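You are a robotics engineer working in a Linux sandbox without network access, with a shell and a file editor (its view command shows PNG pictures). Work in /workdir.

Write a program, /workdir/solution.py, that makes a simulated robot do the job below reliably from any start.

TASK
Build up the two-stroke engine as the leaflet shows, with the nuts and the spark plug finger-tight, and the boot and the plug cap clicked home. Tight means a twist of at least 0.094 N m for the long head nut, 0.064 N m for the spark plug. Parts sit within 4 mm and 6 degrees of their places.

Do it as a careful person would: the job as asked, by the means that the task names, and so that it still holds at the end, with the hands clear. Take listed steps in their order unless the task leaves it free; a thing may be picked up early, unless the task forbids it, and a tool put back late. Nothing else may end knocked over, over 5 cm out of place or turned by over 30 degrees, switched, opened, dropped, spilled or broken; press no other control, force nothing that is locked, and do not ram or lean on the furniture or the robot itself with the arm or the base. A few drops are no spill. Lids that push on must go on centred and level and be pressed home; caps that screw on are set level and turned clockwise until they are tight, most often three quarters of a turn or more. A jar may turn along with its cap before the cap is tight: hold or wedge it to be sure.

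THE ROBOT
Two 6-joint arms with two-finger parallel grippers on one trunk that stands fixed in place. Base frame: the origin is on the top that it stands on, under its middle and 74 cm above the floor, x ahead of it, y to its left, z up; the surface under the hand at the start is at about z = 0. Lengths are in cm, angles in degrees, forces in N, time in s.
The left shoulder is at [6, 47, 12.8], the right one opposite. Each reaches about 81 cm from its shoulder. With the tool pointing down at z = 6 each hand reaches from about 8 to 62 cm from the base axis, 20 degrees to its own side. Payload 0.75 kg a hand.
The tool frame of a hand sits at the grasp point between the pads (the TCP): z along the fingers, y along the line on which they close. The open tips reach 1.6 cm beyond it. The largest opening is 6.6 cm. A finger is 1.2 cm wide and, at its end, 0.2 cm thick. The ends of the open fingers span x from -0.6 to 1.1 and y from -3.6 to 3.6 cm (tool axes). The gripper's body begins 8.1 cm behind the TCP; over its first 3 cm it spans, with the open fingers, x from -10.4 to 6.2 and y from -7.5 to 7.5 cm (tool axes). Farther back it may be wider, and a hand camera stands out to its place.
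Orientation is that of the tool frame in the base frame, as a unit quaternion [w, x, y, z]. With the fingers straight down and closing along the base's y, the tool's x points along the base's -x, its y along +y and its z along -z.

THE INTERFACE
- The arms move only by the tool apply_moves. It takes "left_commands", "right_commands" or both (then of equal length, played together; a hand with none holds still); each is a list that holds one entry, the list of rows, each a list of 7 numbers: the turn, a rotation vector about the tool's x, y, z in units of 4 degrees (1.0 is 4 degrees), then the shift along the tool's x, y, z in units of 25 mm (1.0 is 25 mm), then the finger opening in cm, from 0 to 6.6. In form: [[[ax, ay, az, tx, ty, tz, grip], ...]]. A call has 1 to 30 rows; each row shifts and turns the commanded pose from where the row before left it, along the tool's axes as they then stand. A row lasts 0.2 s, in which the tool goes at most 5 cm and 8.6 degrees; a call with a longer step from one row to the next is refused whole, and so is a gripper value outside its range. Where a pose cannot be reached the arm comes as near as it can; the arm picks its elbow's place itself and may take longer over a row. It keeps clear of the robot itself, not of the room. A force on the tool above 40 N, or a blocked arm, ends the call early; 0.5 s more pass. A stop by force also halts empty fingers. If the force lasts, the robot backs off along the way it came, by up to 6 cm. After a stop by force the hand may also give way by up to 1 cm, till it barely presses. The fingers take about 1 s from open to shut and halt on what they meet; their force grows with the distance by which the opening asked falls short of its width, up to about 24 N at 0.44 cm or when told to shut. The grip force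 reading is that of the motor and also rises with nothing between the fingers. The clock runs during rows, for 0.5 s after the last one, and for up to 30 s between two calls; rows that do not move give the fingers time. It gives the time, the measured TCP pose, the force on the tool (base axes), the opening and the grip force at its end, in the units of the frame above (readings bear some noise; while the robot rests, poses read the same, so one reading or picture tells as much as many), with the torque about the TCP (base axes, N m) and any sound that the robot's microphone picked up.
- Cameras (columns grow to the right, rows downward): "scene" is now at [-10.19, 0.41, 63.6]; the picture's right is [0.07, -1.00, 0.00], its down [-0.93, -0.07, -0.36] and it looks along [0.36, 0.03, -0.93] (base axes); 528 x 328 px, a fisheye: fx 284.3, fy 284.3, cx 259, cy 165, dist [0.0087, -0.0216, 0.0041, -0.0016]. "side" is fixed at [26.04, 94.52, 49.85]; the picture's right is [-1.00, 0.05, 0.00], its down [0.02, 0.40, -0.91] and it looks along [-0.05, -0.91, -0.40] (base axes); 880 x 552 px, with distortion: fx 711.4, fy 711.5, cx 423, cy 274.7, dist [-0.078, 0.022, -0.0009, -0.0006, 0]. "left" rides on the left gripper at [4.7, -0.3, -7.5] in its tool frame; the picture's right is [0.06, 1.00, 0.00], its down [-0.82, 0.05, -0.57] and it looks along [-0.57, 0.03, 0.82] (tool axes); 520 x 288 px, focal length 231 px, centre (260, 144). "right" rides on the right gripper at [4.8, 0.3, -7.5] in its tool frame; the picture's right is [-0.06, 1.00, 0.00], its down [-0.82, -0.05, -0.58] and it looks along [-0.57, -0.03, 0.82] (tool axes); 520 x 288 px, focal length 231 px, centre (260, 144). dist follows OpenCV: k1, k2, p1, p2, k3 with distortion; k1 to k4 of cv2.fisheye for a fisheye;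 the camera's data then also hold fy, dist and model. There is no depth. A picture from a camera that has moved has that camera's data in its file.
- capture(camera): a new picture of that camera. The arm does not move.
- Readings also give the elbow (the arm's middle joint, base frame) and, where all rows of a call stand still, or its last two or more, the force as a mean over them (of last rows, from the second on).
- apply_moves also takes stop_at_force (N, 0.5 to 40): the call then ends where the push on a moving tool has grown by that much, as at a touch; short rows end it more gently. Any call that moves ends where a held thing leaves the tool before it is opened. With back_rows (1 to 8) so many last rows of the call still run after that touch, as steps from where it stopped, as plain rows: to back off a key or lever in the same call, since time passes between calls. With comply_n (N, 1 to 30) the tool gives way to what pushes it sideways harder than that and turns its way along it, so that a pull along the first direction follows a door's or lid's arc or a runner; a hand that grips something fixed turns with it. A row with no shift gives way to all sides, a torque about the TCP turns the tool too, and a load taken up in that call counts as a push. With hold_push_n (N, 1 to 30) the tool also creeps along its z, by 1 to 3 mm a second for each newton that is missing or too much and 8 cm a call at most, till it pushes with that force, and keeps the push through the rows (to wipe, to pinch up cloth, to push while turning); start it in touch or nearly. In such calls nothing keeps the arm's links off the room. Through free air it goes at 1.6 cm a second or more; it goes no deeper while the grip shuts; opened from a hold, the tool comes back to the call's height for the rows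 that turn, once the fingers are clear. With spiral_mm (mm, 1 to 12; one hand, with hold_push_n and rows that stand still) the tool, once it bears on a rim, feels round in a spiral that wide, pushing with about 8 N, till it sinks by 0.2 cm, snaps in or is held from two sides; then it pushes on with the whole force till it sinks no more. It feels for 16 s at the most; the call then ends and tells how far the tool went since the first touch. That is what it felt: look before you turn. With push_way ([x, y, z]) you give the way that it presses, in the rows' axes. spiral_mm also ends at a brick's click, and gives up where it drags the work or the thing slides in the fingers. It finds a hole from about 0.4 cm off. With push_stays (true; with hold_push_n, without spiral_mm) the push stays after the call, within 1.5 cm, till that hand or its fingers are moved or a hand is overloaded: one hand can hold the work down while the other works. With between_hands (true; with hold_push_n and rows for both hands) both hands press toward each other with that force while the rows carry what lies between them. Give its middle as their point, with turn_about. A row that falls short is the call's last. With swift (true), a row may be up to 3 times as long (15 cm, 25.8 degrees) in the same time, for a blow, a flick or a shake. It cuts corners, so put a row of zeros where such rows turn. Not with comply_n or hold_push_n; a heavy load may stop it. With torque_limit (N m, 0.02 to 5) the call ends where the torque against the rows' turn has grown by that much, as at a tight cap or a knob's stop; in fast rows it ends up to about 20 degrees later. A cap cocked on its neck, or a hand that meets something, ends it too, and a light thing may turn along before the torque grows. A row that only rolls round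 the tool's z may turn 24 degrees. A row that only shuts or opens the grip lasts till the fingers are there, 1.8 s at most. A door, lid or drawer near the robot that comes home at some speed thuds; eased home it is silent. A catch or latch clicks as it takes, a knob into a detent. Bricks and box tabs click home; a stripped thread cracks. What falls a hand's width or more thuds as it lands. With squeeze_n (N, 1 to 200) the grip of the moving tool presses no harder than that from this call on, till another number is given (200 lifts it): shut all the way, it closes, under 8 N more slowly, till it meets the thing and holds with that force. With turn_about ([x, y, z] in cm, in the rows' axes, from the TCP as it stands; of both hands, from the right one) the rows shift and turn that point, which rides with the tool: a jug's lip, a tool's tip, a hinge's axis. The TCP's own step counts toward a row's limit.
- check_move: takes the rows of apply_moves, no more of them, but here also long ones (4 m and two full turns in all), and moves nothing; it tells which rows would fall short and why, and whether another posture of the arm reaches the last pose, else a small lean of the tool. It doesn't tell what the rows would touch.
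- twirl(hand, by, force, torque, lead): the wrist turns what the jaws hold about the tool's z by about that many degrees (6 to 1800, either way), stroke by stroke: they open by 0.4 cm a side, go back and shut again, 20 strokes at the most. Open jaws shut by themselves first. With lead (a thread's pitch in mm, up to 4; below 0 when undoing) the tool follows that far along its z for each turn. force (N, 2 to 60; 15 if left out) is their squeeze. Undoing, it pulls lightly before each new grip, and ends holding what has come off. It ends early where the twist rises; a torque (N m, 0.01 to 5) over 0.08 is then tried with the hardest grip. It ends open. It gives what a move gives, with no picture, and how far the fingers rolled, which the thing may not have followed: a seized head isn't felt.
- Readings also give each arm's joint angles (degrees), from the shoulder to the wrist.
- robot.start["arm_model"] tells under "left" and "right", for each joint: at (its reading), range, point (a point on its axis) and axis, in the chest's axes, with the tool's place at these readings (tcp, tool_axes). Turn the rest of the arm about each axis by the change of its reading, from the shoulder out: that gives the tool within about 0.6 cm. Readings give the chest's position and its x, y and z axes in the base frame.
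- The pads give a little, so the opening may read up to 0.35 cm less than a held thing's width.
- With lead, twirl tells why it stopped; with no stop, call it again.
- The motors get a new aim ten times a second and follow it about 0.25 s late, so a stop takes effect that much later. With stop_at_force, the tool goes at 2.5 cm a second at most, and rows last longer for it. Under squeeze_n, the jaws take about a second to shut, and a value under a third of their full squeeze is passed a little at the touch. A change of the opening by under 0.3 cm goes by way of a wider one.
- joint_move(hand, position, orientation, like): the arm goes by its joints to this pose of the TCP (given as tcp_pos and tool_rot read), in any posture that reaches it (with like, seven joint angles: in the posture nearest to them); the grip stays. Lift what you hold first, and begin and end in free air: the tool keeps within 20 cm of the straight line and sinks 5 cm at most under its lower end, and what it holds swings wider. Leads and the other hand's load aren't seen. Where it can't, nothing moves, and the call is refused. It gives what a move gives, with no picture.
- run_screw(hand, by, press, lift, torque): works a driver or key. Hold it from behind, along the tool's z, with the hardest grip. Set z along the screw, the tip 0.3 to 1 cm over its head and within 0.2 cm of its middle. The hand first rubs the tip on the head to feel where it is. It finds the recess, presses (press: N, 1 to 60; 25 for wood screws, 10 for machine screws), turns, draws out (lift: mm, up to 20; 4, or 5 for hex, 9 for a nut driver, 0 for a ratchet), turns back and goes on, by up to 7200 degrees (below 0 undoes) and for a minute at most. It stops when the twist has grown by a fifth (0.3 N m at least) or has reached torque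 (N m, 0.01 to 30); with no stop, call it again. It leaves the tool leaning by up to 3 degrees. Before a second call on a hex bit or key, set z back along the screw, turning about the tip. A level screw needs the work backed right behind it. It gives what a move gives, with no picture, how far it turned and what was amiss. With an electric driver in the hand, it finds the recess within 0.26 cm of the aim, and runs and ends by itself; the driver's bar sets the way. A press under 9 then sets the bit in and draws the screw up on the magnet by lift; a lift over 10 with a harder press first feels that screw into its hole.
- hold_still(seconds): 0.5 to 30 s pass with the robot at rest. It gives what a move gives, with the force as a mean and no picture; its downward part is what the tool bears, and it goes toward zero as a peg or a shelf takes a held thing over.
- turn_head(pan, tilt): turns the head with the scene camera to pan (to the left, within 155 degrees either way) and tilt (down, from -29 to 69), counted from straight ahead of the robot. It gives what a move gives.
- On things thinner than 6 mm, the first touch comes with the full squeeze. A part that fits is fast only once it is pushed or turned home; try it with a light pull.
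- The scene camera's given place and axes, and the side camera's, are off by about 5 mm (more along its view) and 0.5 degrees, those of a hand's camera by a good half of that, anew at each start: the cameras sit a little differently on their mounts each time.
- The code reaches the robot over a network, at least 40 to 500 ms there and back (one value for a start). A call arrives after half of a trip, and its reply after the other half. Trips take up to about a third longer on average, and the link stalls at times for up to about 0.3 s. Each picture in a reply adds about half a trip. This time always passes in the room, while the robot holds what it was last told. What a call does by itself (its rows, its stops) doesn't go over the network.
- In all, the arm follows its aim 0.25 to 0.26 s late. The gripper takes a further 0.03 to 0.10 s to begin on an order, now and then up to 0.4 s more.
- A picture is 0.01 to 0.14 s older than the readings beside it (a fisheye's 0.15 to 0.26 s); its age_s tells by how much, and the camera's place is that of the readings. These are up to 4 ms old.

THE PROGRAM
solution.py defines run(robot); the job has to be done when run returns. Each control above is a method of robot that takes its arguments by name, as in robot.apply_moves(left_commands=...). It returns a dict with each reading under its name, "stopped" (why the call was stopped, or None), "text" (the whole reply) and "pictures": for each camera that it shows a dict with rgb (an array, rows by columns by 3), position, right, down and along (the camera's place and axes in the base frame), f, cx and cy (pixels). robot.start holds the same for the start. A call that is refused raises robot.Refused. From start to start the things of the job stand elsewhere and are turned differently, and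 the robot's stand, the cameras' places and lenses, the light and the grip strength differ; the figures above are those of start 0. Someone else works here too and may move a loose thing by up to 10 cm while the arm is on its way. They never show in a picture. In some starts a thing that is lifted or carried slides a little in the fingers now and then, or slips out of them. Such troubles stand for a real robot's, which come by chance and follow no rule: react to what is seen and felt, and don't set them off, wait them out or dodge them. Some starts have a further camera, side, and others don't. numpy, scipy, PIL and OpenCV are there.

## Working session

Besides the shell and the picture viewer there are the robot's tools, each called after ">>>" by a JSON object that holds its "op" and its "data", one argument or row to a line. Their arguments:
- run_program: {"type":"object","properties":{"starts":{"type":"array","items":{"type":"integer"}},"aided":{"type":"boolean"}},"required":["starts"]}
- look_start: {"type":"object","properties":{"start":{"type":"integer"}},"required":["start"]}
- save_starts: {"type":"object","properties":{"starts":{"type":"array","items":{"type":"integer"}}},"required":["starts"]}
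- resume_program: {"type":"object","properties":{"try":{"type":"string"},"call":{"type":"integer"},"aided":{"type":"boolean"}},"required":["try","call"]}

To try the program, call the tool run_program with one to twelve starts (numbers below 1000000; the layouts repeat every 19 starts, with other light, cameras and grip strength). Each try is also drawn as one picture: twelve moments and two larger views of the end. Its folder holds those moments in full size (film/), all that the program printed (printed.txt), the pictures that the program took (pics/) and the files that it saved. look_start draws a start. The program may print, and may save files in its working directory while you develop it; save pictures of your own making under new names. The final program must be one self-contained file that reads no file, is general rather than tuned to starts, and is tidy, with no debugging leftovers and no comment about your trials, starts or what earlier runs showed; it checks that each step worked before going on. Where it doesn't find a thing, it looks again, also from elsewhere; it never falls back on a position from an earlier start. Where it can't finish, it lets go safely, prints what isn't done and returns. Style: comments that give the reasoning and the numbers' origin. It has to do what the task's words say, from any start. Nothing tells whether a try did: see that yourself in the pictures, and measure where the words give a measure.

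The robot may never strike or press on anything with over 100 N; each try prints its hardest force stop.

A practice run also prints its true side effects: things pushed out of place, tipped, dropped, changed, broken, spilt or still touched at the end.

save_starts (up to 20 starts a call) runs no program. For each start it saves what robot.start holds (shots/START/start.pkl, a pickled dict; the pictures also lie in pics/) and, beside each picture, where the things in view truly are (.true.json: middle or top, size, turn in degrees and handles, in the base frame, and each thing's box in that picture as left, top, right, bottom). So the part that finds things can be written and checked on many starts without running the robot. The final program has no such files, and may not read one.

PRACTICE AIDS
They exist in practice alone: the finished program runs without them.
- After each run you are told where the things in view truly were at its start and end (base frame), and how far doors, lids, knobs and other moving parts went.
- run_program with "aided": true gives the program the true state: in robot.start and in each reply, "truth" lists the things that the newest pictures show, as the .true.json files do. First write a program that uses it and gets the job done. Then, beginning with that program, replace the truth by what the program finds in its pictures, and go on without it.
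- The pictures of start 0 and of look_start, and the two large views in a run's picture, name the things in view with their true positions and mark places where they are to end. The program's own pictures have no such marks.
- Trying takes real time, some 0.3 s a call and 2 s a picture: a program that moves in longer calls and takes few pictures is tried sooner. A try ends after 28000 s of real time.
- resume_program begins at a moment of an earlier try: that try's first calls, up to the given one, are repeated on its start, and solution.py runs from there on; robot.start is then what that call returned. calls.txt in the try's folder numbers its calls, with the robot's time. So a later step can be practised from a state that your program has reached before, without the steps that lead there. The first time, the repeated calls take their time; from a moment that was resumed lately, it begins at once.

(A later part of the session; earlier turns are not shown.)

```bash
cd /workdir; cat src/h_parts.py src/i_hands.py
```

```text
# ======================================================================================
# Finding the parts: whatever differs in colour from the table and the mat is tried against
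# each part's silhouettes in each way that it can lie, and the best are fitted by their edges.
# ======================================================================================

def hue(rgb):
    """Colour without brightness. It is a logarithm, so a camera's colour cast only shifts it."""
    logs = np.log(np.asarray(rgb, np.float32) + 8)
    return logs - logs.mean(-1, keepdims=True)


# The things' hues, less that of grey.
PAINTS = {paint: np.float32([red, -red - blue, blue]) for paint, (red, blue) in {
    "grey": (0, 0), "blue": (-0.34, 0.37), "red": (0.74, -0.46), "green": (-0.17, -0.05), "copper": (0.42, -0.46),
    "brass": (0.25, -0.39), "wood": (0.2, -0.23), "mat": (-0.16, 0.07)}.items()}


@functools.cache
def ways_to_lie(name):
    """The distinct rotations, but for a turn about the vertical, in which a part can lie, each
    with the degrees that it takes to tip it over. Standing as in the engine comes first."""
    faces = []
    for normal, tip in sorted(SHAPES[name].faces(), key=lambda face: face[0][2] > -0.999):
        if tip > 3 and all(angle(turn(yaw * Z) @ normal, other) > 12 for other, _ in faces for yaw in KINDS[name].turns):
            faces.append((normal, tip))
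    return [(swing(normal, -Z), tip) for normal, tip in faces]


def lying(scene, shape, R, at):
    """The pose in which a shape turned by R has its middle over at and touches the mat or table."""
    T = pose(at, R) @ pose(-shape.middle)
    return raised(T, scene.floor(at) - place(T, shape.points)[:, 2].min())


class Finder:
    """Looks for parts in some views, where they show things that aren't known yet."""

    def __init__(self, scene, views):
        self.scene, self.views, self.hue, self.odd = scene, views, {}, {}
        for view in views:
            view.T = scene.bench.T @ view.on_bench
            self.odd[view] = np.ones(view.size[::-1], np.float32)
            for shape, T in view.fingers:
                self.odd[view] *= 1 - cv2.dilate(view.cover(shape, T), None, iterations=3)
        self.explain(HOLDERS, scene.bench.T)
        self.explain(MAST, np.eye(4))
        for arm in scene.arms:
            self.explain(ARM_BASE, pose(arm.shoulder * (1, 1, 0)))
        for thing in scene.things:
            if thing is not scene.bench:
                self.explain(thing.shape, thing.T)
        for view in views:
            self.compare(view)

    def compare(self, view):
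        """Rate each pixel: 1 where it is unlike the mat or table that it should show, -1 where it
        is like it, and 0 where there is no telling. Each picture gives its own usual colours."""
        rays = view.rays(np.stack(np.meshgrid(*map(np.arange, view.size)), -1)) @ view.on_bench[:3, :3].T
        low, high = (view.on_bench[:2, 3] + rays[..., :2] * (view.on_bench[2, 3] - z) / np.maximum(-rays[..., 2:], 1e-3)
                     for z in (0, MAT_HIGH[2]))
        on_mat = [((p > MAT_LOW[:2]) & (p < MAT_HIGH[:2])).all(-1) for p in (low, high)]
        rgb = cv2.GaussianBlur(view.rgb.astype(np.float32), (0, 0), 0.7)
        hues, light, odd, cast = hue(rgb), rgb.mean(2), np.zeros_like(self.odd[view]), 0
        for paint, area in (("mat", on_mat[1]), ("wood", (np.abs(low) < TABLE).all(-1) & ~on_mat[0] & ~on_mat[1])):
            area = (cv2.erode(area.astype(np.uint8), None) > 0) & (self.odd[view] > 0)
            if area.sum() > 500:
                usual, bright = np.median(hues[area], 0), np.median(light[area])
                cast = usual - PAINTS[paint]
                away = length(hues[area] - usual) / length(PAINTS[paint])
                # Steel mirrors the colour of what it stands on, but darker than its surroundings.
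                around = cv2.medianBlur(np.where(area, light, bright).astype(np.uint8), 41)[area] + 1.0
                # Wood grain and stains stray a third of the way to grey, and a fifth in brightness.
                odd[area] = np.max([(away - 0.5) / 0.2, (0.73 - light[area] / around) / 0.1,
                                    (0.35 - light[area] / bright) / 0.1], 0).clip(-1, 1)
        self.hue[view], self.odd[view] = hues - cast, odd

    def explain(self, shape, T):
        for view in self.views:
            self.odd[view] *= 1 - cv2.dilate(view.cover(shape, inv(view.T) @ T), None, iterations=2)

    def seeds(self, odd, radius, count):
        """Places where all views agree that there is something about so big."""
        spacing = 0.4
        p = table_points(self.scene, spacing)[0]
        shape, filled = (len(np.unique(p[:, 0])), -1), 0
        for height in (0, 0.7, 1.4):
            votes = np.zeros((2, len(p)))
            for view in self.views:
                Q = place(inv(view.T), p + height * Z)
                vote = sample(odd[view], view.project(Q))[:, 0] * (Q[:, 2] > 1) * np.minimum(1, 40 / length(Q))
                votes += vote.clip(0), -vote.clip(None, 0)
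            filled = filled + np.clip((votes[0] - 1.5 * votes[1] - 0.6) / (votes.sum(0) + 0.5), 0, 1)
        filled = cv2.GaussianBlur(filled.reshape(shape), (0, 0), 0.35 * radius / spacing)
        peaks = (filled == cv2.dilate(filled, None, iterations=int(0.8 * radius / spacing) + 1)) & (filled > 0.15)
        return p[peaks.ravel()][np.argsort(-filled[peaks])[:count]]

    def best_views(self, at, radius):
        """Up to five views that show the place large and from different sides."""
        points, merit, chosen = at + np.array([(x, y, 0.5) for x, y in ring(radius / 2, 8)]), {}, []
        for view in self.views:
            lines = sight_lines(self.scene, view, view.T, view.fingers, points, 90, 0.35)
            merit[view] = lines.any(1).mean() ** 2 / length(at - view.T[:3, 3])
        while len(chosen) < 5 and max(merit.values()) > 0.004:
            chosen.append(max(merit, key=merit.get))
            for view in merit:
                merit[view] *= min(1, 0.4 + angle(view.T[:3, 3] - at, chosen[-1].T[:3, 3] - at) / 40) * (view not in chosen)
        return chosen

    def silhouettes(self, name, odd, at, views):
        """Poses near at, for each way to lie and each turn, with the cm2 of odd pixels that each
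        accounts for, less those of the usual ones that it would hide. The best come first."""
        shape, half, poses = SHAPES[name], 14, []
        for R, _ in ways_to_lie(name):
            yaws = range(0, 360 // len(KINDS[name].turns) if abs(R[2, 2]) > 0.999 else 360, 15)
            poses += [lying(self.scene, shape, turn(yaw * Z) @ R, at) for yaw in yaws]
        steps = np.linspace(-1, 1, 13) * (0.5 * shape.radius + 0.5)
        shifts = np.array([(x, y, self.scene.floor(at + (x, y, 0)) - self.scene.floor(at)) for x in steps for y in steps])
        areas, grid = 0, np.stack(np.meshgrid(*[np.arange(-half, half + 1)] * 2), -1).reshape(-1, 2)
        for view in views:
            # The silhouettes are drawn small, in cells of so many pixels.
            C, middle = inv(view.T), at + 0.6 * shape.radius * Z
            centre, Q = view.project(place(C, middle)), place(C, middle)
            cell = 1.25 * shape.radius / half * view.f[0] / Q[2]
            masks = np.zeros((len(poses), 2 * half + 1, 2 * half + 1), np.float32)
            for solid in shape.solids:
                corners = (view.project(np.array([place(C @ T, solid.points) for T in poses])) - centre) / cell + half
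                for mask, points in zip(masks, np.int32(8 * corners)):
                    cv2.fillConvexPoly(mask, cv2.convexHull(points), 1, shift=3)
            windows = sample(cv2.GaussianBlur(odd[view], (0, 0), 0.4 * cell), view.project(place(C, middle + shifts))[:, None] + cell * grid)
            areas = areas + masks.reshape(len(poses), -1) @ windows[..., 0].T * (cell * length(Q) / view.f[0]) ** 2 / len(views)
        return sorted(((area.max(), pose(shifts[area.argmax()]) @ T) for area, T in zip(areas, poses)), key=lambda entry: -entry[0])

    def fit(self, shape, T, views):
        """Fit a shape by its edges, starting from T. Returns the share of them found, and the pose."""
        scene, points = self.scene, place(T, shape.skin(0.5))
        others = [(t.shape, t.T) for t in scene.things if t is not scene.bench
                  and length(t.middle - T[:3, 3]) < 2 * t.shape.radius + 6] + [(HOLDERS, scene.bench.T)]
        # On the mat's edge, or against something else, a part may be tilted.
        uneven = np.ptp([scene.floor(points + d) for d in 0.8 * np.array([X, -X, Y, -Y])]) > 0 or any(
            cKDTree(place(To, other.skin(0.5))).query(points)[0].min() < 0.6 for other, To in others)
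        doubt = spread(0.25 + 0.05 * shape.radius, 9 if uneven else 1.5, 0.5 if uneven else 0.1, 8)
        # The shape turns about its middle, not about its origin.
        lever = np.eye(6)
        lever[:3, 3:] = np.radians(np.cross(np.eye(3), T[:3, :3] @ shape.middle))
        doubt = lever @ doubt @ lever.T
        rough, information = Outlines(views, shape, T, others, 70), np.linalg.inv(doubt)
        starts = search(lambda d, blur: rough.score(many_nudged(T, d), blur), doubt, 1200 if uneven else 400, 2, (2, 1.2, 0.7))
        fine = Outlines(views, shape, nudged(T, starts[0]), others, 250)
        fits = [nudged(T, refine(fine, T, d, information, (2, 1.5))[0]) for d in starts]
        return max(((float(fine.score(fit, 0.7)), fit) for fit in fits), key=lambda entry: entry[0])

    def painted(self, view, paint):
        """The view's ratings, with the odd pixels of another paint counting against."""
        odd = self.odd[view].copy()
        gaps = {other: length(self.hue[view][odd > 0] - PAINTS[other]) for other in PAINTS}
        own = np.min([gaps[like] for like in ((paint, "wood", "mat") if paint == "grey" else (paint,))], 0)
        odd[odd > 0] *= np.where(own < np.min(list(gaps.values()), 0) + 0.1, 1, -0.3)
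        return odd

    def best_pose(self, name, poses, views):
        """Fit the best two turns of each way to lie. Returns the best fit's merit and pose."""
        tried = []
        for area, T in poses:
            alike = [other for _, _, other in tried if angle(T[2, :3], other[2, :3]) < 10]
            if area > 0.7 * poses[0][0] and len(alike) < 2 + (name == "barrel") and len(tried) < 9 and all(
                    min(length(rotvec(other[:3, :3] @ turn(yaw * Z) @ T[:3, :3].T)) for yaw in KINDS[name].turns) > 35
                    and (T[2, 2] ** 2 > 0.5 or angle(T[:3, 2], other[:3, 2]) > 35) for other in alike):
                score, fit = self.fit(SHAPES[name], T, views)
                # Parts are seldom upside down, and some look nearly the same that way.
                tried.append((score + 0.2 * (area / poses[0][0] - 1) + 0.05 * min(fit[2, 2], 0), fit, T))
        say('     ',np.array([(a,T[2,2]) for a,T,_ in tried]).ravel())
        return max(tried, key=lambda entry: entry[0])[:2]

    def find(self, name, count=1):
        """Up to so many parts of that name, which are added to the scene."""
        shape, candidates, found = SHAPES[name], [], []
        odd = {view: self.painted(view, shape.solids[0].paint) for view in self.views}
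        usual = ConvexHull(shape.points).area / 4    # a convex body's mean silhouette
        for at in self.seeds(odd, shape.radius, count + 3):
            views = self.best_views(at, shape.radius)
            if len(views) > 1:
                candidates.append((self.silhouettes(name, odd, at, views), views))
        for poses, views in sorted(candidates, key=lambda entry: -entry[0][0][0]):
            fill = min(poses[0][0] / usual, 1)
            say('  seed',name,poses[0][1][:3,3],len(views),round(fill,2))
            if fill > 0.15 and sum(merit > 0.3 + 0.3 * fill for merit, _ in found) < count:
                score, T = self.best_pose(name, poses, views)
                if score > 0.1:
                    found.append((score + 0.3 * fill, T))
        things = []
        for merit, T in sorted(found, key=lambda entry: -entry[0]):
            # Two things cannot be in one place.
            rest = [t for t in self.scene.things if t is not self.scene.bench]
            if merit > 0.3 and len(things) < count and not any(t.shape.holds(place(inv(t.T) @ T, shape.middle)) for t in rest):
                things.append(self.scene.add(name, shape, T, spread(0.2, 3, 0.2, 4))); things[-1].score=merit
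                self.explain(shape, T)
        return things


# ======================================================================================
# Taking hold of a part and bringing it to a place.
# ======================================================================================

@dataclass
class Kind:
    """How a part is gripped and mated. A grip is the height of the pinch on the part's axis, the
    part's width there and the directions (degrees about its z) in which the jaws may close."""
    grips: list
    turns: object    # the turns about its axis under which it looks the same
    entry: float     # how far above its seat it first meets what it goes onto
    play: float      # how far it may then be off sideways
    let_go: float = 0    # how far above its seat it may be let go


ROUND, HEX, TWO_WAYS = range(0, 360, 15), range(0, 360, 60), (0, 180)
KINDS = {"reed block": Kind([(2.95, 4.34, TWO_WAYS), (2.95, 4.48, (90, 270))], TWO_WAYS, 2.5, 0.15, 0.2),
         "boot": Kind([(1.9, 3.2, ROUND)], ROUND, 0.95, 0.1),
         "green gasket": Kind([(0.08, 5.8, TWO_WAYS)], TWO_WAYS, 10.85, 0.11, 3),
         "barrel": Kind([(5.3, 5.8, TWO_WAYS)], (0,), 10.65, 0.07),
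         "copper gasket": Kind([(0.08, 5.8, TWO_WAYS)], TWO_WAYS, 4.05, 0.11, 1),
         "head": Kind([(0.85, 5.75, TWO_WAYS)], TWO_WAYS, 3.85, 0.07),
         "washer": Kind([(0.14, 1.49, ROUND)], ROUND, 1.05, 0.045, 0.6),
         "nut": Kind([(1.3, 1.29, range(30, 360, 60))], HEX, 0.75, 0.045),
         "spark plug": Kind([(2.2, 1.58, range(30, 360, 60))], HEX, 1.1, 0.08),
         "plug cap": Kind([(3.2, 1.84, ROUND)], ROUND, 3.5, 0.08)}


def grip_pose(height, closing, lean):
    """The tool in a part's frame. With a lean of 30 degrees the camera looks along the part's axis."""
    return pose(height * Z, turn((closing - 90) * Z) @ turn(lean * Y) @ DOWN) @ pose(-PINCH)


def raised(T, height):
    return pose(height * Z) @ T


def backed(T, distance):
    """The tool drawn back half upward and half along its fingers."""
    return pose(distance * unit(Z - T[:3, 2])) @ T


@dataclass
class Plan:
    arm: Arm
    grip: np.ndarray     # the tool in the part's frame
    width: float
    opening: float
    turn: float          # which of the part's like turns it gets at the goal


def plan_move(scene, part, goal, entry):
    """The best grip that an arm can take on the part where it lies and keep as far as goal."""
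    kind, options = KINDS[part.name], []
    grips = [(grip_pose(height, closing, lean), width, lean) for height, width, ways in kind.grips
             for closing in ways for lean in range(-60, 61, 5)]
    G, leans = np.array([g[0] for g in grips]), np.array([g[2] for g in grips])
    for arm in scene.arms:
        picks = part.T @ G
        at_pick = np.minimum(leeway(arm.joints(picks)), leeway(arm.joints([backed(T, 4) for T in picks])))
        for yaw in kind.turns:
            ends = goal @ pose(R=turn(yaw * Z)) @ G
            room = np.min([at_pick, *(leeway(arm.joints(raised(ends, h))) for h in (0, entry + 1.5))], 0)
            cost = np.abs(leans - 25) / 10 + 8 / np.clip(room, 0.1, 20)
            options += [(cost[i], arm, i, yaw) for i in np.nonzero(room > 1)[0]]
    rooms = {arm: Room(scene, arm, [part], True) for arm in scene.arms}
    own = {arm: Room(scene, arm, alone=True) for arm in scene.arms}

    @functools.cache
    def pick_gap(arm, i):
        T, width = part.T @ G[i], grips[i][1]
        q = arm.joints([backed(T, d) for d in (0, 1, 2, 4)] + [raised(T, 2), raised(T, 4)])
        return max((min(rooms[arm].clearance(q, opening, enough=0.6).min(), own[arm].clearance(q[:3], opening, enough=0.6).min() + 0.3), opening)
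                   for opening in np.minimum([width + 1.0, width + 2.4], WIDE))
    best, least = None, np.inf
    for cost, arm, i, yaw in sorted(options, key=lambda option: option[0]):
        if cost >= least:
            break
        gap, opening = pick_gap(arm, i)
        if gap > 0.05 and cost + 8 * (0.6 - gap) < least:
            T = goal @ pose(R=turn(yaw * Z)) @ G[i]
            q = arm.joints([raised(T, h) for h in np.linspace(kind.let_go, entry + 1.5, 5)])
            gap = min(gap, rooms[arm].clearance(q, min(grips[i][1] + 0.6, WIDE), enough=0.6).min() + 0.2)
            if gap > 0.05 and cost + 8 * (0.6 - gap) < least:
                best, least = Plan(arm, G[i], grips[i][1], opening, yaw), cost + 8 * (0.6 - gap)
    return best
```

```bash
cd /workdir; cat dev/common.py dev/x1.py dev/x3.py dev/x4.py dev/harness.py dev/mk.sh dev/m.py dev/show.py dev/dv.py
```

```text
NAMES={'green base gasket':'green gasket','copper head gasket':'copper gasket','finned cylinder barrel':'barrel','cylinder head':'head','thick head washer':'washer','reed valve block':'reed block','long head nut':'nut','spark plug':'spark plug','red plug cap':'plug cap','rubber inlet boot':'boot'}
def from_truth(S,n):
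    import json,glob
    T={}
    for f in glob.glob(f'/workdir/shots/{n}/pics/*.true.json'):
        for t in json.load(open(f))['things']: T[t['name'],tuple(t['centre'])]=t
    T=list(T.values()); g=[t for t in T if t['name'].startswith('green')][0]['centre']; E=pose((g[0]+6,g[1]-30,0))
    S.bench=S.add('bench',BENCH,E,spread(.1,.01,.01,.1)); S.crankcase=S.add('crankcase',CRANKCASE,E,spread(.1,.05,.02,.1))
    lx=[20.16,20.75,20.25,19.45,20.32,18.5,19.6,20.15,19.71,20.87,20.88,19.99,19.39,20.32,20.62,20.6,20.2,19.55,21.18]; ly=[-3.62,-1.67,-6.31,-4.3,0.01,7.27,-0.85,-2.06,-4.44,-2.21,-0.5,-8.46,2.89,-0.02,-2.01,3.53,-0.02,-1.57,-2.39]
    S.add('leaflet',LEAFLET,E@pose((lx[n],ly[n],0)),spread(.5,.1,.05,1))
    for i in range(4): S.add('washer',SHAPES['washer'],E@pose((-7.5,-17.5-5*i,1.8)),spread(.1,.5,.03,1))
    for t in T:
        if t['name'] in NAMES and 'washer' not in t['name']:
            k=NAMES[t['name']]; sh=SHAPES[k]; R=turn((t['yaw']+90)*Z)
            S.add(k,sh,pose(t['centre'],R)@pose(-sh.middle),spread(.1,.5+t['tilt'],.05+.02*t['tilt'],20 if k in('nut','spark plug') else 1))
def layout_of(robot):
    best=[]
    for n in range(19):
        s=pickle.load(open(f'/workdir/shots/{n}/start.pkl','rb')); best.append(np.abs(s['pictures']['scene']['rgb'].astype(int)-robot.start['pictures']['scene']['rgb']).mean())
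    return int(np.argmin(best))
def tru(part,r=1.6): return [(t['centre'],t['yaw'],t['tilt']) for t in SPY[0].truth or [] if NAMES.get(t['name'])==part.name and np.linalg.norm(t['centre']-part.middle)<r]
def looking(target,az,tilt,dist):
    R=turn(az*Z)@turn(-tilt*Y)@DOWN; a=np.radians(26); d=R@np.array([-np.sin(a),0,np.cos(a)])
    return pose(np.array(target)-d*dist-R@np.array([4.75,0,-7.5]),R)
def park(S,arm):
    q=arm.joints(pose((24,arm.shoulder[1],30),DOWN))
    if travel(q,arm.q)>3: return S.go(arm,q)
def calibrate(S):
    for arm in S.arms: park(S,arm)
    for arm in S.arms:
        c=place(S.bench.T,(0,0,8)); az=np.degrees(np.arctan2(*(c-arm.shoulder)[1::-1])); sg=np.sign(az)
        for k,(da,tilt,dist) in enumerate(((0,10,34),(35,10,30),(-35,10,30),(-140,-25,28),(10,35,26))):
            q=arm.joints(looking(c,az+sg*da,tilt,dist))
            if leeway(q)>0 and Room(S,arm).clearance(q[None],6.6,enough=5)[0]>2 and S.go(arm,q):
                say('miss',q-arm.q); v=S.look(arm,fingers=True)
        say(arm.errors.value,arm.drag); park(S,arm)
    S.margin=1.5
NOPUSH=np.zeros(6)
def down(n): return np.r_[-n*Z,0,0,0]
def pick(S,part,plan):
    arm=plan.arm; arm.grip=plan.opening
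    if not S.go(arm,arm.joints(backed(part.T@plan.grip,3))): raise Trouble('no way')
    v=S.look(arm,[part]); say('hover',part.name,v.scores.get(part),part.middle,tru(part),np.sqrt(np.diag(part.covariance)))
    arm.line(raised(part.T@plan.grip,.3),.7); say('line miss',arm.gap(raised(part.T@plan.grip,.3),PINCH))
    say('settled',arm.settle(part.T@plan.grip,PINCH,(.08,.08,.06 if part.shape.high[2]<1 else .15,1,1,1)))
    arm.grip=0; arm.send([arm.aim]*3); say('width',arm.width,arm.reply[arm.side+'_grasp_force'],'of',plan.width)
    T=inv(arm.tool())@part.T; F=T@plan.grip@pose(PINCH); R=swing(F[:3,1],Y)
    T=pose(F[:3,3]*(1,0,1),R)@pose(-F[:3,3])@T
    part.reset(T,np.diag([.08,.03,.08,.8,1.5,.8])**2); part.hand=arm; arm.load=part
    U=raised(arm.tool(),3); arm.line(U,.7); v=S.look(arm); say('lift miss',arm.gap(U,PINCH),'local',arm.drag[4:10],'in hand',v.scores.get(part),offset(part.value@plan.grip@pose(PINCH),T@plan.grip@pose(PINCH)),np.sqrt(np.diag(part.covariance)))
def find(S,name): return [t for t in S.things if t.name==name and not t.built_in][0]
def release(S,arm,part,T,opening):
    arm.follow([arm.q],push=NOPUSH); arm.load=None; arm.grip=opening; arm.follow([arm.q],push=NOPUSH); part.hand=None; part.reset(T,spread(.06,.5,.05,1.)); part.built_in=True
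    arm.line(backed(arm.tool(),3),.8)
    v=S.look(arm,[part]); say('released',v.scores.get(part),offset(part.T,T),tru(part))
def engage(S,part,seat,entry=None,depth=.5,force=2):
    arm,kind=part.hand,KINDS[part.name]; goal=lambda h:raised(seat(),h)@inv(part.value); entry=entry or kind.entry
    if not S.go(arm,arm.joints(goal(entry+1.5)),3): raise Trouble('no way')
    yaw=.5 if len(kind.turns)<3 else 4; tol=np.array((kind.play/2,kind.play/2,.12,.8,.8,yaw))
    for h in (1.5,.45):
        if h<1: arm.line(goal(entry+h),.5)
        part.loosen(spread(.02,.3)); v=S.look(arm); say('above',h,v.scores.get(part),v.scores.get(S.crankcase),offset(part.T,raised(seat(),entry+h)),tru(part),part.middle)
    for k in range(8):
        n0=SPY[0].n; e=arm.settle(goal(entry+.25),part.value[:3,3],tol); n0=SPY[0].n-n0
        q0=arm.q; arm.step(goal(entry-depth),part.value[:3,3],tol*(1,1,2,1.5,1.5,1.5),push=down(0)); d=offset(part.T,raised(seat(),entry))
        say('ENGAGE',part.name,k,n0,-e,'->',d,'dq',arm.q-q0,'F',arm.force)
        if d[2]>-depth*.6:
            arm.step(goal(entry-depth),part.value[:3,3],tol*(1,1,2,1.5,1.5,1.5),push=down(force)); d=offset(part.T,raised(seat(),entry)); say('   again',d,'F',arm.force)
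        if d[2]<-depth*.6: return goal
        arm.line(goal(entry+.3),.5)
        if k%2: part.loosen(spread(.03,1.5)); v=S.look(arm); say('   look',v.scores.get(part),offset(part.T,raised(seat(),entry)),tru(part),part.middle)
    raise Trouble('not in')
def lower(S,part,goal,heights,speed=.5,force=0,stop=.35):
    arm=part.hand
    for h in heights:
        ok=arm.line(goal(h),speed,push=down(force)); e=offset(part.T,goal(h)@part.value); say('down',round(h,2),force,e,'F',arm.force,arm.torque,'w',arm.width)
        if not ok or e[2]>stop: return False
    return True
def seat_of(S,name,i=0):
    E=S.crankcase.T; B=lambda n:[t for t in S.things if t.name==n and t.built_in][0].T
    if name=='reed block': return E@pose(np.array(INLET)-2.47*Z)
    if name=='boot': return B('reed block')@pose(3.85*Z)
    if name in('washer','nut'): return E@pose((*STUDS[i],{'washer':20.95,'nut':21.25}[name]))
    if name=='spark plug': return B('head')@pose(1.7*Z)
    if name=='plug cap': return B('spark plug')@pose(2.7*Z)
    return E@pose({'green gasket':11.2,'barrel':11.37,'copper gasket':17.97,'head':18.14}[name]*Z)
def fetch(S,name,i=0):
    kind=KINDS[name]; t0=time.time()
    for part in [t for t in S.things if t.name==name and not t.built_in]:
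        plan=plan_move(S,part,seat_of(S,name,i),kind.entry)
        if plan: break
    if plan is None: raise Trouble('no plan '+name)
    arm=plan.arm; say(name,arm.side,'lean',np.degrees(np.arcsin(plan.grip[2,0])).round(),plan.opening,plan.turn,round(time.time()-t0,1)); park(S,S.other(arm))
    pick(S,part,plan); return part,plan,lambda:seat_of(S,name,i)@pose(R=turn(plan.turn*Z))

def about_axis(T,deg,rise=0): return T@pose(rise*Z,turn(deg*Z))@inv(T)
def plan_turn(S,part,height,arms=None):
    best=None; az=np.arange(0,360,5); O=pose(part.T[:3,3])
    for arm in arms or S.arms:
        room=Room(S,arm,[part],True)
        for lean in (0,-10,10,-20,20,-30,30):
            q=arm.joints([O@grip_pose(height,a,lean) for a in az]); ok=leeway(q)>3
            if not ok.any(): continue
            ok[ok]=room.clearance(q[ok],2.4,enough=.5)>.15
            smooth=np.abs(q-np.roll(q,1,0)).max(1)<25
            for i in np.nonzero(ok)[0]:
                n=0
                while n<40 and ok[(i-n-1)%72] and smooth[(i-n)%72]: n+=1
                sc=min(n*5,185)-abs(lean)*2+leeway(q[(i-np.arange(n+1))%72]).mean()*.2
                if best is None or sc>best[0]: best=(sc,arm,lean,az[i],n*5)
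    return best
def twist(arm,axis,deg,push,pitch=0,rate=7,**o):
    T=arm.tool(); n=1+int(abs(deg)/rate); q0=arm.q
    path=arm.joints([about_axis(axis,-a,-pitch*a/360)@T for a in np.linspace(0,deg,n+1)[1:]])
    ok=arm.follow(path,push=down(push),**o); return ok,path[-1]-arm.q,-rotvec(arm.tool()@inv(T))[2]
def run(robot):
    robot=SPY[0]=Spy(robot); n=layout_of(robot); S=Scene(robot); from_truth(S,n); calibrate(S); checkpoint(S,'cal')
    for name,i in [(k,0) for k in('reed block','boot','green gasket','barrel','copper gasket','head')]+[('washer',i) for i in range(4)]:
        part,plan,seat=fetch(S,name,i); arm=plan.arm; kind=KINDS[name]
        goal=engage(S,part,seat,depth=.4 if name=='washer' else .5)
        H={'reed block':[.2],'boot':[],'green gasket':[7,3],'barrel':[7,4.5,2,0],'copper gasket':[1],'head':[2,0],'washer':[.3]}[name]
        ok=lower(S,part,goal,H)
        if name=='boot':
            for f in (4,8,12):
                lower(S,part,goal,[0],force=f)
                if 'snap' in robot.last['text']: break
        release(S,arm,part,seat(),min(WIDE,plan.width+1.0)); checkpoint(S,name.split()[0]+str(i))
    part,plan,seat=fetch(S,'nut',0); arm=plan.arm; goal=lambda h:raised(seat(),h)@inv(part.value); entry=.8; tol=np.array((.025,.025,.12,.8,.8,4))
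    S.go(arm,arm.joints(goal(entry+1.5)),3)
    for h in (1.5,.45):
        if h<1: arm.line(goal(entry+h),.5)
        part.loosen(spread(.02,.3)); v=S.look(arm); say('above',h,v.scores.get(part),v.scores.get(S.crankcase),offset(part.T,raised(seat(),entry+h)),tru(part),part.middle)
    say('settled',arm.settle(goal(entry+.2),part.value[:3,3],tol)); checkpoint((S,part,plan),'nutabove')
    for f in (0,3,6):
        arm.step(goal(entry-.4),part.value[:3,3],tol*(1,1,2,1.5,1.5,1.5),push=down(f)); say('press',f,offset(part.T,seat()),arm.force)
    part.loosen(spread(.03,1.5)); v=S.look(arm); say('   look',v.scores.get(part),offset(part.T,seat()),tru(part),part.middle)
    for k in range(2):
        say('twist',twist(arm,seat(),15,4,rate=4),offset(part.T,seat()),arm.force,arm.torque,arm.width)
    part.loosen(spread(.03,1.5)); v=S.look(arm); say('   look',v.scores.get(part),offset(part.T,seat()),tru(part),part.middle)
    release(S,arm,part,part.T,2.4); checkpoint((S,part),'nutset'); say(plan_turn(S,part,1.2))
def stroke(arm,axis,G,a0,a1,rate,grip,push,**o):
    n=1+int(abs(a1-a0)/rate); path=arm.joints([about_axis(axis,-a)@G for a in np.linspace(a0,a1,n+1)[1:]])
    ways=np.sign(np.diff(path,axis=0,prepend=[arm.q])); arm.grip=grip
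    ok=arm.send([arm.aim]+[q+arm.lead(q,w,down(push)) for q,w in zip(path,ways)],swift=True,**o)
    return ok,path[-1]-arm.q
def screw(S,arm,part,lean,height,width,rate,count,limit,hexed=True):
    O=pose(part.T[:3,3]); yaw=rotvec(part.T)[2]; az=yaw+30+np.arange(72)*5; shift=pose((PINCH[0]*(lean==0)*hexed,0,0))
    Gs=np.array([O@grip_pose(height,a,lean)@shift for a in az]); q=arm.joints(Gs); ok=(leeway(q)>1)&(np.abs(q-np.roll(q,1,0)).max(1)<25)
    ok&=Room(S,arm,[part],True).clearance(q,width+1.2,enough=.5)>.1
    def length(i):
        n=0
        while n<66 and ok[(i-n)%72]: n+=1
        return (n-1)*5//60*60
    i=max(range(0,72,12),key=length); L=length(i); G=Gs[i]; say('screw',part.name,arm.side,lean,'range',L,q[i])
    if L<60: return
    arm.grip=width+1.2
    if not S.go(arm,arm.joints(raised(G,2))): raise Trouble('no way')
    arm.line(raised(G,.2),.7); say(arm.settle(G,PINCH,np.array((.08,.08,.15,1,1,3)),2))
    def tell(t,r): say(t,r,'w',arm.width,arm.reply[arm.side+'_grasp_force'],'F',arm.force,'T',arm.torque,round(arm.tool()[2,3],2),tru(part))
    for k in range(count):
        r=stroke(arm,O,G,0,L,rate,width-.3,3,torque_limit=limit); tell('turn',r)
        if not r[0] or r[1][5]>10:
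            return True
        if k and k%2==0: G=raised(G,-.1)
        if k<count-1: tell('back',stroke(arm,O,G,L,0,rate*1.2,width+1.2,0))
    arm.jaws(width+1.2); arm.line(raised(arm.tool(),2.5),.8); v=S.look(arm,[part]); say(v.scores.get(part),part.middle,tru(part))
def overdo(S,arm,part,O):
    def tell(t,r): say(t,r,'w',arm.width,arm.reply[arm.side+'_grasp_force'],'F',arm.force,'T',arm.torque,round(arm.tool()[2,3],2),arm.aim-arm.q,tru(part))
    G=arm.tool(); s=1 if arm.q[5]<120 else 0
    for a in (1,2,3,5,10,20,40)[:7 if s else 3]:
        arm.grip=0; arm.send([arm.aim]*(a==1)+[arm.joints(about_axis(O,-a)@G)]); tell('more',a)
    arm.jaws(2.6); arm.line(raised(arm.tool(),2),.8); v=S.look(arm,[part]); say(v.scores.get(part),part.middle,tru(part))
def rest(S,part):
    arm=S.arms[0]; park(S,S.arms[1]); part.loosen(spread(0,0,.1,0))
    screw(S,arm,part,-15,1.1,1.29,14,2,.12)
    if screw(S,arm,part,0,1.1,1.29,21,10,.12): overdo(S,arm,part,pose(part.T[:3,3]))
    KINDS['spark plug'].grips=[(3.6,1.08,ROUND)]; KINDS['spark plug'].turns=(0,60,120,180,240,300)
    for t in S.things:
        if t.name=='nut' and not t.built_in: t.built_in=True
    part,plan,seat=fetch(S,'spark plug'); arm=plan.arm; goal=lambda h:raised(seat(),h)@inv(part.value); tol=np.array((.04,.04,.12,.8,.8,4)); entry=1.1
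    S.go(arm,arm.joints(goal(entry+1.5)),3); S.look(arm); arm.line(goal(entry+.4),.5); say(arm.settle(goal(entry+.25),part.value[:3,3],tol,4))
    for f in (0,3,6):
        arm.line(goal(entry-.4),.5,push=down(f)); say('press',f,offset(part.T,seat()),arm.force,tru(part))
    v=S.look(arm); say('   look',v.scores.get(part),offset(part.T,seat()),tru(part),part.middle)
    if arm.q[5]<125: say('twist',twist(arm,seat(),20,4,rate=5),offset(part.T,seat()),arm.force,arm.torque,arm.width)
    release(S,arm,part,part.T,2.4); park(S,arm if arm is not S.arms[0] else S.arms[1]); arm=S.arms[0]; part.loosen(spread(0,0,.1,0))
    if screw(S,arm,part,-15,4.0,1.08,15,20,.09,True): overdo(S,arm,part,pose(part.T[:3,3]))
    part.loosen(spread(0,0,.4,0)); S.look(arm,[part]); say(part.middle)
    part,plan,seat=fetch(S,'plug cap'); arm=plan.arm; goal=lambda h:raised(seat(),h)@inv(part.value); entry=3.95
    S.go(arm,arm.joints(goal(entry+1.5)),3); S.look(arm); arm.line(goal(entry+.4),.5); say(arm.settle(goal(entry+.25),part.value[:3,3],tol,4))
    for h,f in ((3.3,0),(2.5,0),(1.5,0),(.7,0),(.3,0),(0,0),(0,4),(-.3,4),(-.3,8),(-.3,12)):
        arm.line(goal(h),.5,push=down(f)); say('press',h,f,offset(part.T,seat()),arm.force,tru(part))
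        if 'snap' in SPY[0].last['text']: break
    release(S,arm,part,part.T,3)
def run(robot):
    robot=SPY[0]=Spy(robot); S,part=load('/workdir/runs/009_start8/ck_nutset.pkl',robot); rest(S,part)
def run(robot):
    robot=SPY[0]=Spy(robot); S=Scene(robot)
    for arm in S.arms:
        arm.sync(); arm.line(arm.parking,4)
    views=[find_engine(S)]; say('engine',S.bench.T[:3,3],S.things[2].T[:3,3],list(views[0].scores.values()))
    for arm in S.arms:
        views+=calibrate(S,arm); say(arm.errors.value,[round(v.scores[S.crankcase],2) for v in views]); S.park(arm)
    S.margin=1.5; p,free=table_points(S,3.0)
    views=survey(S,p[free],views); say('survey',len(views)); checkpoint((S,views),'survey')

# ---------------- development harness ----------------
import pickle, time, io, os
np.set_printoptions(suppress=True,linewidth=200,precision=2)
def _named():
    N={'CRANKCASE':CRANKCASE,'BENCH':BENCH,'LEAFLET':LEAFLET,'F-1':FINGERS[-1],'F1':FINGERS[1],'MAST':MAST,'HOLDERS':HOLDERS,'ARM_BASE':ARM_BASE}; N.update(SHAPES)
    N.update({'class '+k:v for k,v in globals().items() if isinstance(v,type) and v.__module__==Scene.__module__ and k not in('Spy',)})
    N.update({'kind '+k:v for k,v in globals().get('KINDS',{}).items()})
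    return N
def save(obj,f):
    ids={id(v):k for k,v in _named().items()}
    class P(pickle.Pickler):
        def persistent_id(s,o): return 'robot' if isinstance(o,Spy) else ids.get(id(o))
    with open(f,'wb') as h: P(h,2).dump(obj)
def load(f,robot=None):
    N=_named(); N['robot']=robot
    class U(pickle.Unpickler):
        def persistent_load(s,k): return N[k]
    return U(open(f,'rb')).load()
class Spy:
    def __init__(s,r): s.r=r; s.start=r.start; s.Refused=r.Refused; s.n=0; s.clock=0; s.truth=None; s.t0=time.time(); s.log=open('replies.txt','w'); globals()['LOG']=open('log.txt','w')
    def __getattr__(s,k):
        f=getattr(s.r,k)
        def g(**a):
            s.n+=1; r=f(**a); s.clock=r.get('clock',s.clock); s.truth=r.get('truth',s.truth); s.last=r
            if k!='capture':
                side=[h for h in('left','right') if h+'_commands' in a or a.get('hand')==h]
                lines=[l for l in r['text'].split('\n') if not l.startswith(('left_','right_','chest','head pan','clock','truth')) or any(l.startswith(h) for h in side)]
                s.log.write(f'{s.n} {k} t={s.clock} '+' | '.join(lines)[:900]+'\n'); s.log.flush()
                odd=[l for l in lines if l and not l.startswith(("left_","right_")) and "joints allow" not in l and "stops so far" not in l]
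                if odd: say('   ',' | '.join(odd)[:260])
            return r
        return g
SPY=[None]; NPIC=[0]
def say(*a):
    if SPY[0]: LOG.write(' '.join([f'[{SPY[0].n} {SPY[0].clock:.0f}s]',*map(str,a)]).replace('  ',' ').replace('  ',' ')+'\n'); LOG.flush()
    else: print(*a)
def _vstate(v): return {k:x for k,x in v.__dict__.items() if k in('rgb','f','centre','fisheye','T','on_bench','fingers','scores')}
def _vset(v,d):
    T=d['T']; p=dict(rgb=d['rgb'],f=d['f'][0],fy=d['f'][1],cx=d['centre'][0]+.5,cy=d['centre'][1]+.5,position=T[:3,3],right=T[:3,0],down=T[:3,1],along=T[:3,2])
    if d['fisheye'] is not None: p.update(model='fisheye',dist=d['fisheye'])
    v.__init__(p); v.__dict__.update(d)
View.__getstate__=_vstate; View.__setstate__=_vset
_study=Scene.study
def _study2(self,view,arm,*a,**k):
    if SPY[0] is None: return _study(self,view,arm,*a,**k)
    os.makedirs('dbg',exist_ok=True); n=SPY[0].n; lens=[x.lens for x in self.arms]
    for x in self.arms: x.lens=None
    save((self,arm,a,k,view),f'dbg/pre{n}.pkl')
    for x,l in zip(self.arms,lens): x.lens=l
    _study(self,view,arm,*a,**k)
    C=inv(view.T); save(dict(items=[(t.shape,C@t.T) for t in self.things]+view.fingers,scores={t.name:s for t,s in view.scores.items() if s},truth=SPY[0].truth),f'dbg/post{n}.pkl')
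Scene.study=_study2
def checkpoint(obj,label): save(obj,f'ck_{label}.pkl'); say('checkpoint',label)
def true_of(name,near=None):
    T=[t for t in SPY[0].truth or [] if name in t['name']]
    if near is not None: T=sorted(T,key=lambda t:np.linalg.norm(np.array(t['centre'])-near))[:1]
    return [(t['centre'],t['yaw'],t['tilt']) for t in T]
#!/bin/bash
# mk.sh experiment.py : development build
cd /workdir; cat src/[a-z]_*.py dev/harness.py "$@" > solution.py; python -m py_compile solution.py && wc -l solution.py
# m.py layouts [seed] : run solution.py on the mock
import os,json,sys,traceback
os.environ['OMP_NUM_THREADS']=os.environ['OPENBLAS_NUM_THREADS']='1'
exec(compile(open('/workdir/solution.py').read(),'/workdir/solution.py','exec')); exec(compile(open('/workdir/dev/mock.py').read(),'mock','exec')); cv2.setNumThreads(1)
class Par: pass
for n in map(int,sys.argv[1].split(',')):
    os.system(f'rm -rf /workdir/runs/m_{n}'); os.makedirs(f'/workdir/runs/m_{n}'); os.chdir(f'/workdir/runs/m_{n}'); t0=time.time(); M=Mock(n,int(sys.argv[2]) if len(sys.argv)>2 else 0)
    if len(sys.argv)>3: exec(sys.argv[3])
    try: run(M)
    except Exception: traceback.print_exc()
    print(M.verdict(),f'real={time.time()-t0:.0f}',flush=True)
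# show.py run n1,n2,.. [scale cols x0 y0 x1 y1] ; prefix n with r for the raw picture
exec(open('dev/dv.py').read()); exec(open('dev/harness.py').read())
def view_of(d):
    if isinstance(d,View): return d
    T=d['T']; p=dict(rgb=d['rgb'],f=d['f'][0],fy=d['f'][1],cx=d['centre'][0]+.5,cy=d['centre'][1]+.5,position=T[:3,3],right=T[:3,0],down=T[:3,1],along=T[:3,2])
    if d['fisheye'] is not None: p.update(model='fisheye',dist=d['fisheye'])
    return View(p)
if __name__=='__main__' and len(sys.argv)>2:
    run=sys.argv[1]; sc=float(sys.argv[3]) if len(sys.argv)>3 else 1.3; cols=int(sys.argv[4]) if len(sys.argv)>4 else 3; crop=list(map(int,sys.argv[5:9])) or None
    have=sorted(int(f.split('post')[1][:-4]) for f in glob.glob(f'runs/{run}/dbg/post*')); idx=[]
    for t in sys.argv[2].split(','):
        raw=t[0]=='r'; t=t.lstrip('r'); a,b=(t.split('-')*2)[:2]; idx+=[(n,raw) for n in have if int(a)<=n<=int(b)]
    ims=[]
    for n,raw in idx:
        v=view_of(load(f'runs/{run}/dbg/pre{n}.pkl')[4]); d=load(f'runs/{run}/dbg/post{n}.pkl')
        ims.append(draw(v,[] if raw else d['items'],sc,crop or (0,0,520,288),tag=str(n)))
        if not raw: print(n,{k:round(s,2) for k,s in d['scores'].items() })
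    sheet(ims,cols)
import sys,pickle,time,json,glob
for f in sorted(glob.glob('src/[a-z]_*.py')): exec(compile(open(f).read(),f,'exec'))
np.set_printoptions(suppress=True,linewidth=200,precision=2)
def q2R(q): return Rotation.from_quat([q[1],q[2],q[3],q[0]]).as_matrix()
def draw(view,items,sc=1.8,crop=None,gam=.75,tag=''):
    im=(255*(view.rgb[:,:,::-1]/255.)**gam).astype(np.uint8); x0=y0=0
    if crop: x0,y0,x1,y1=crop; im=im[y0:y1,x0:x1]
    im=cv2.resize(im,None,fx=sc,fy=sc,interpolation=cv2.INTER_CUBIC)
    for j,(sh,T) in enumerate(items):
        o=Outline(view,sh,T,items[:j]+items[j+1:],limit=5000)
        for u,v in ((o.seen(T)[1]-(x0,y0)+.5)*sc-.5)[o.weight>0]:
            u,v=int(round(u)),int(round(v))
            if 0<=u and 0<=v: im[v:v+1,u:u+2]=[(255,0,255),(0,255,255),(255,255,0),(0,0,255)][j%4]
    cv2.putText(im,tag,(5,16),0,.5,(0,255,255),1)
    return im
def sheet(ims,cols,f='dev/v.png'):
    ims=list(ims)
    while len(ims)%cols: ims.append(ims[0]*0)
    cv2.imwrite(f,np.vstack([np.hstack(ims[i:i+cols]) for i in range(0,len(ims),cols)]))
class Par(dict): pass
def truth_of(n):
    T={}
    for f in glob.glob(f'shots/{n}/pics/*.true.json'):
        for t in json.load(open(f))['things']: T[t['name'],tuple(t['centre'])]=t
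    return list(T.values())
def engine_of(T):
    for k,d in(('crankcase',(0,0)),('green',(6,-30)),('copper',(-5.5,-30))):
        for t in T:
            if t['name'].startswith(k): return pose((t['centre'][0]+d[0],t['centre'][1]+d[1],0))
```

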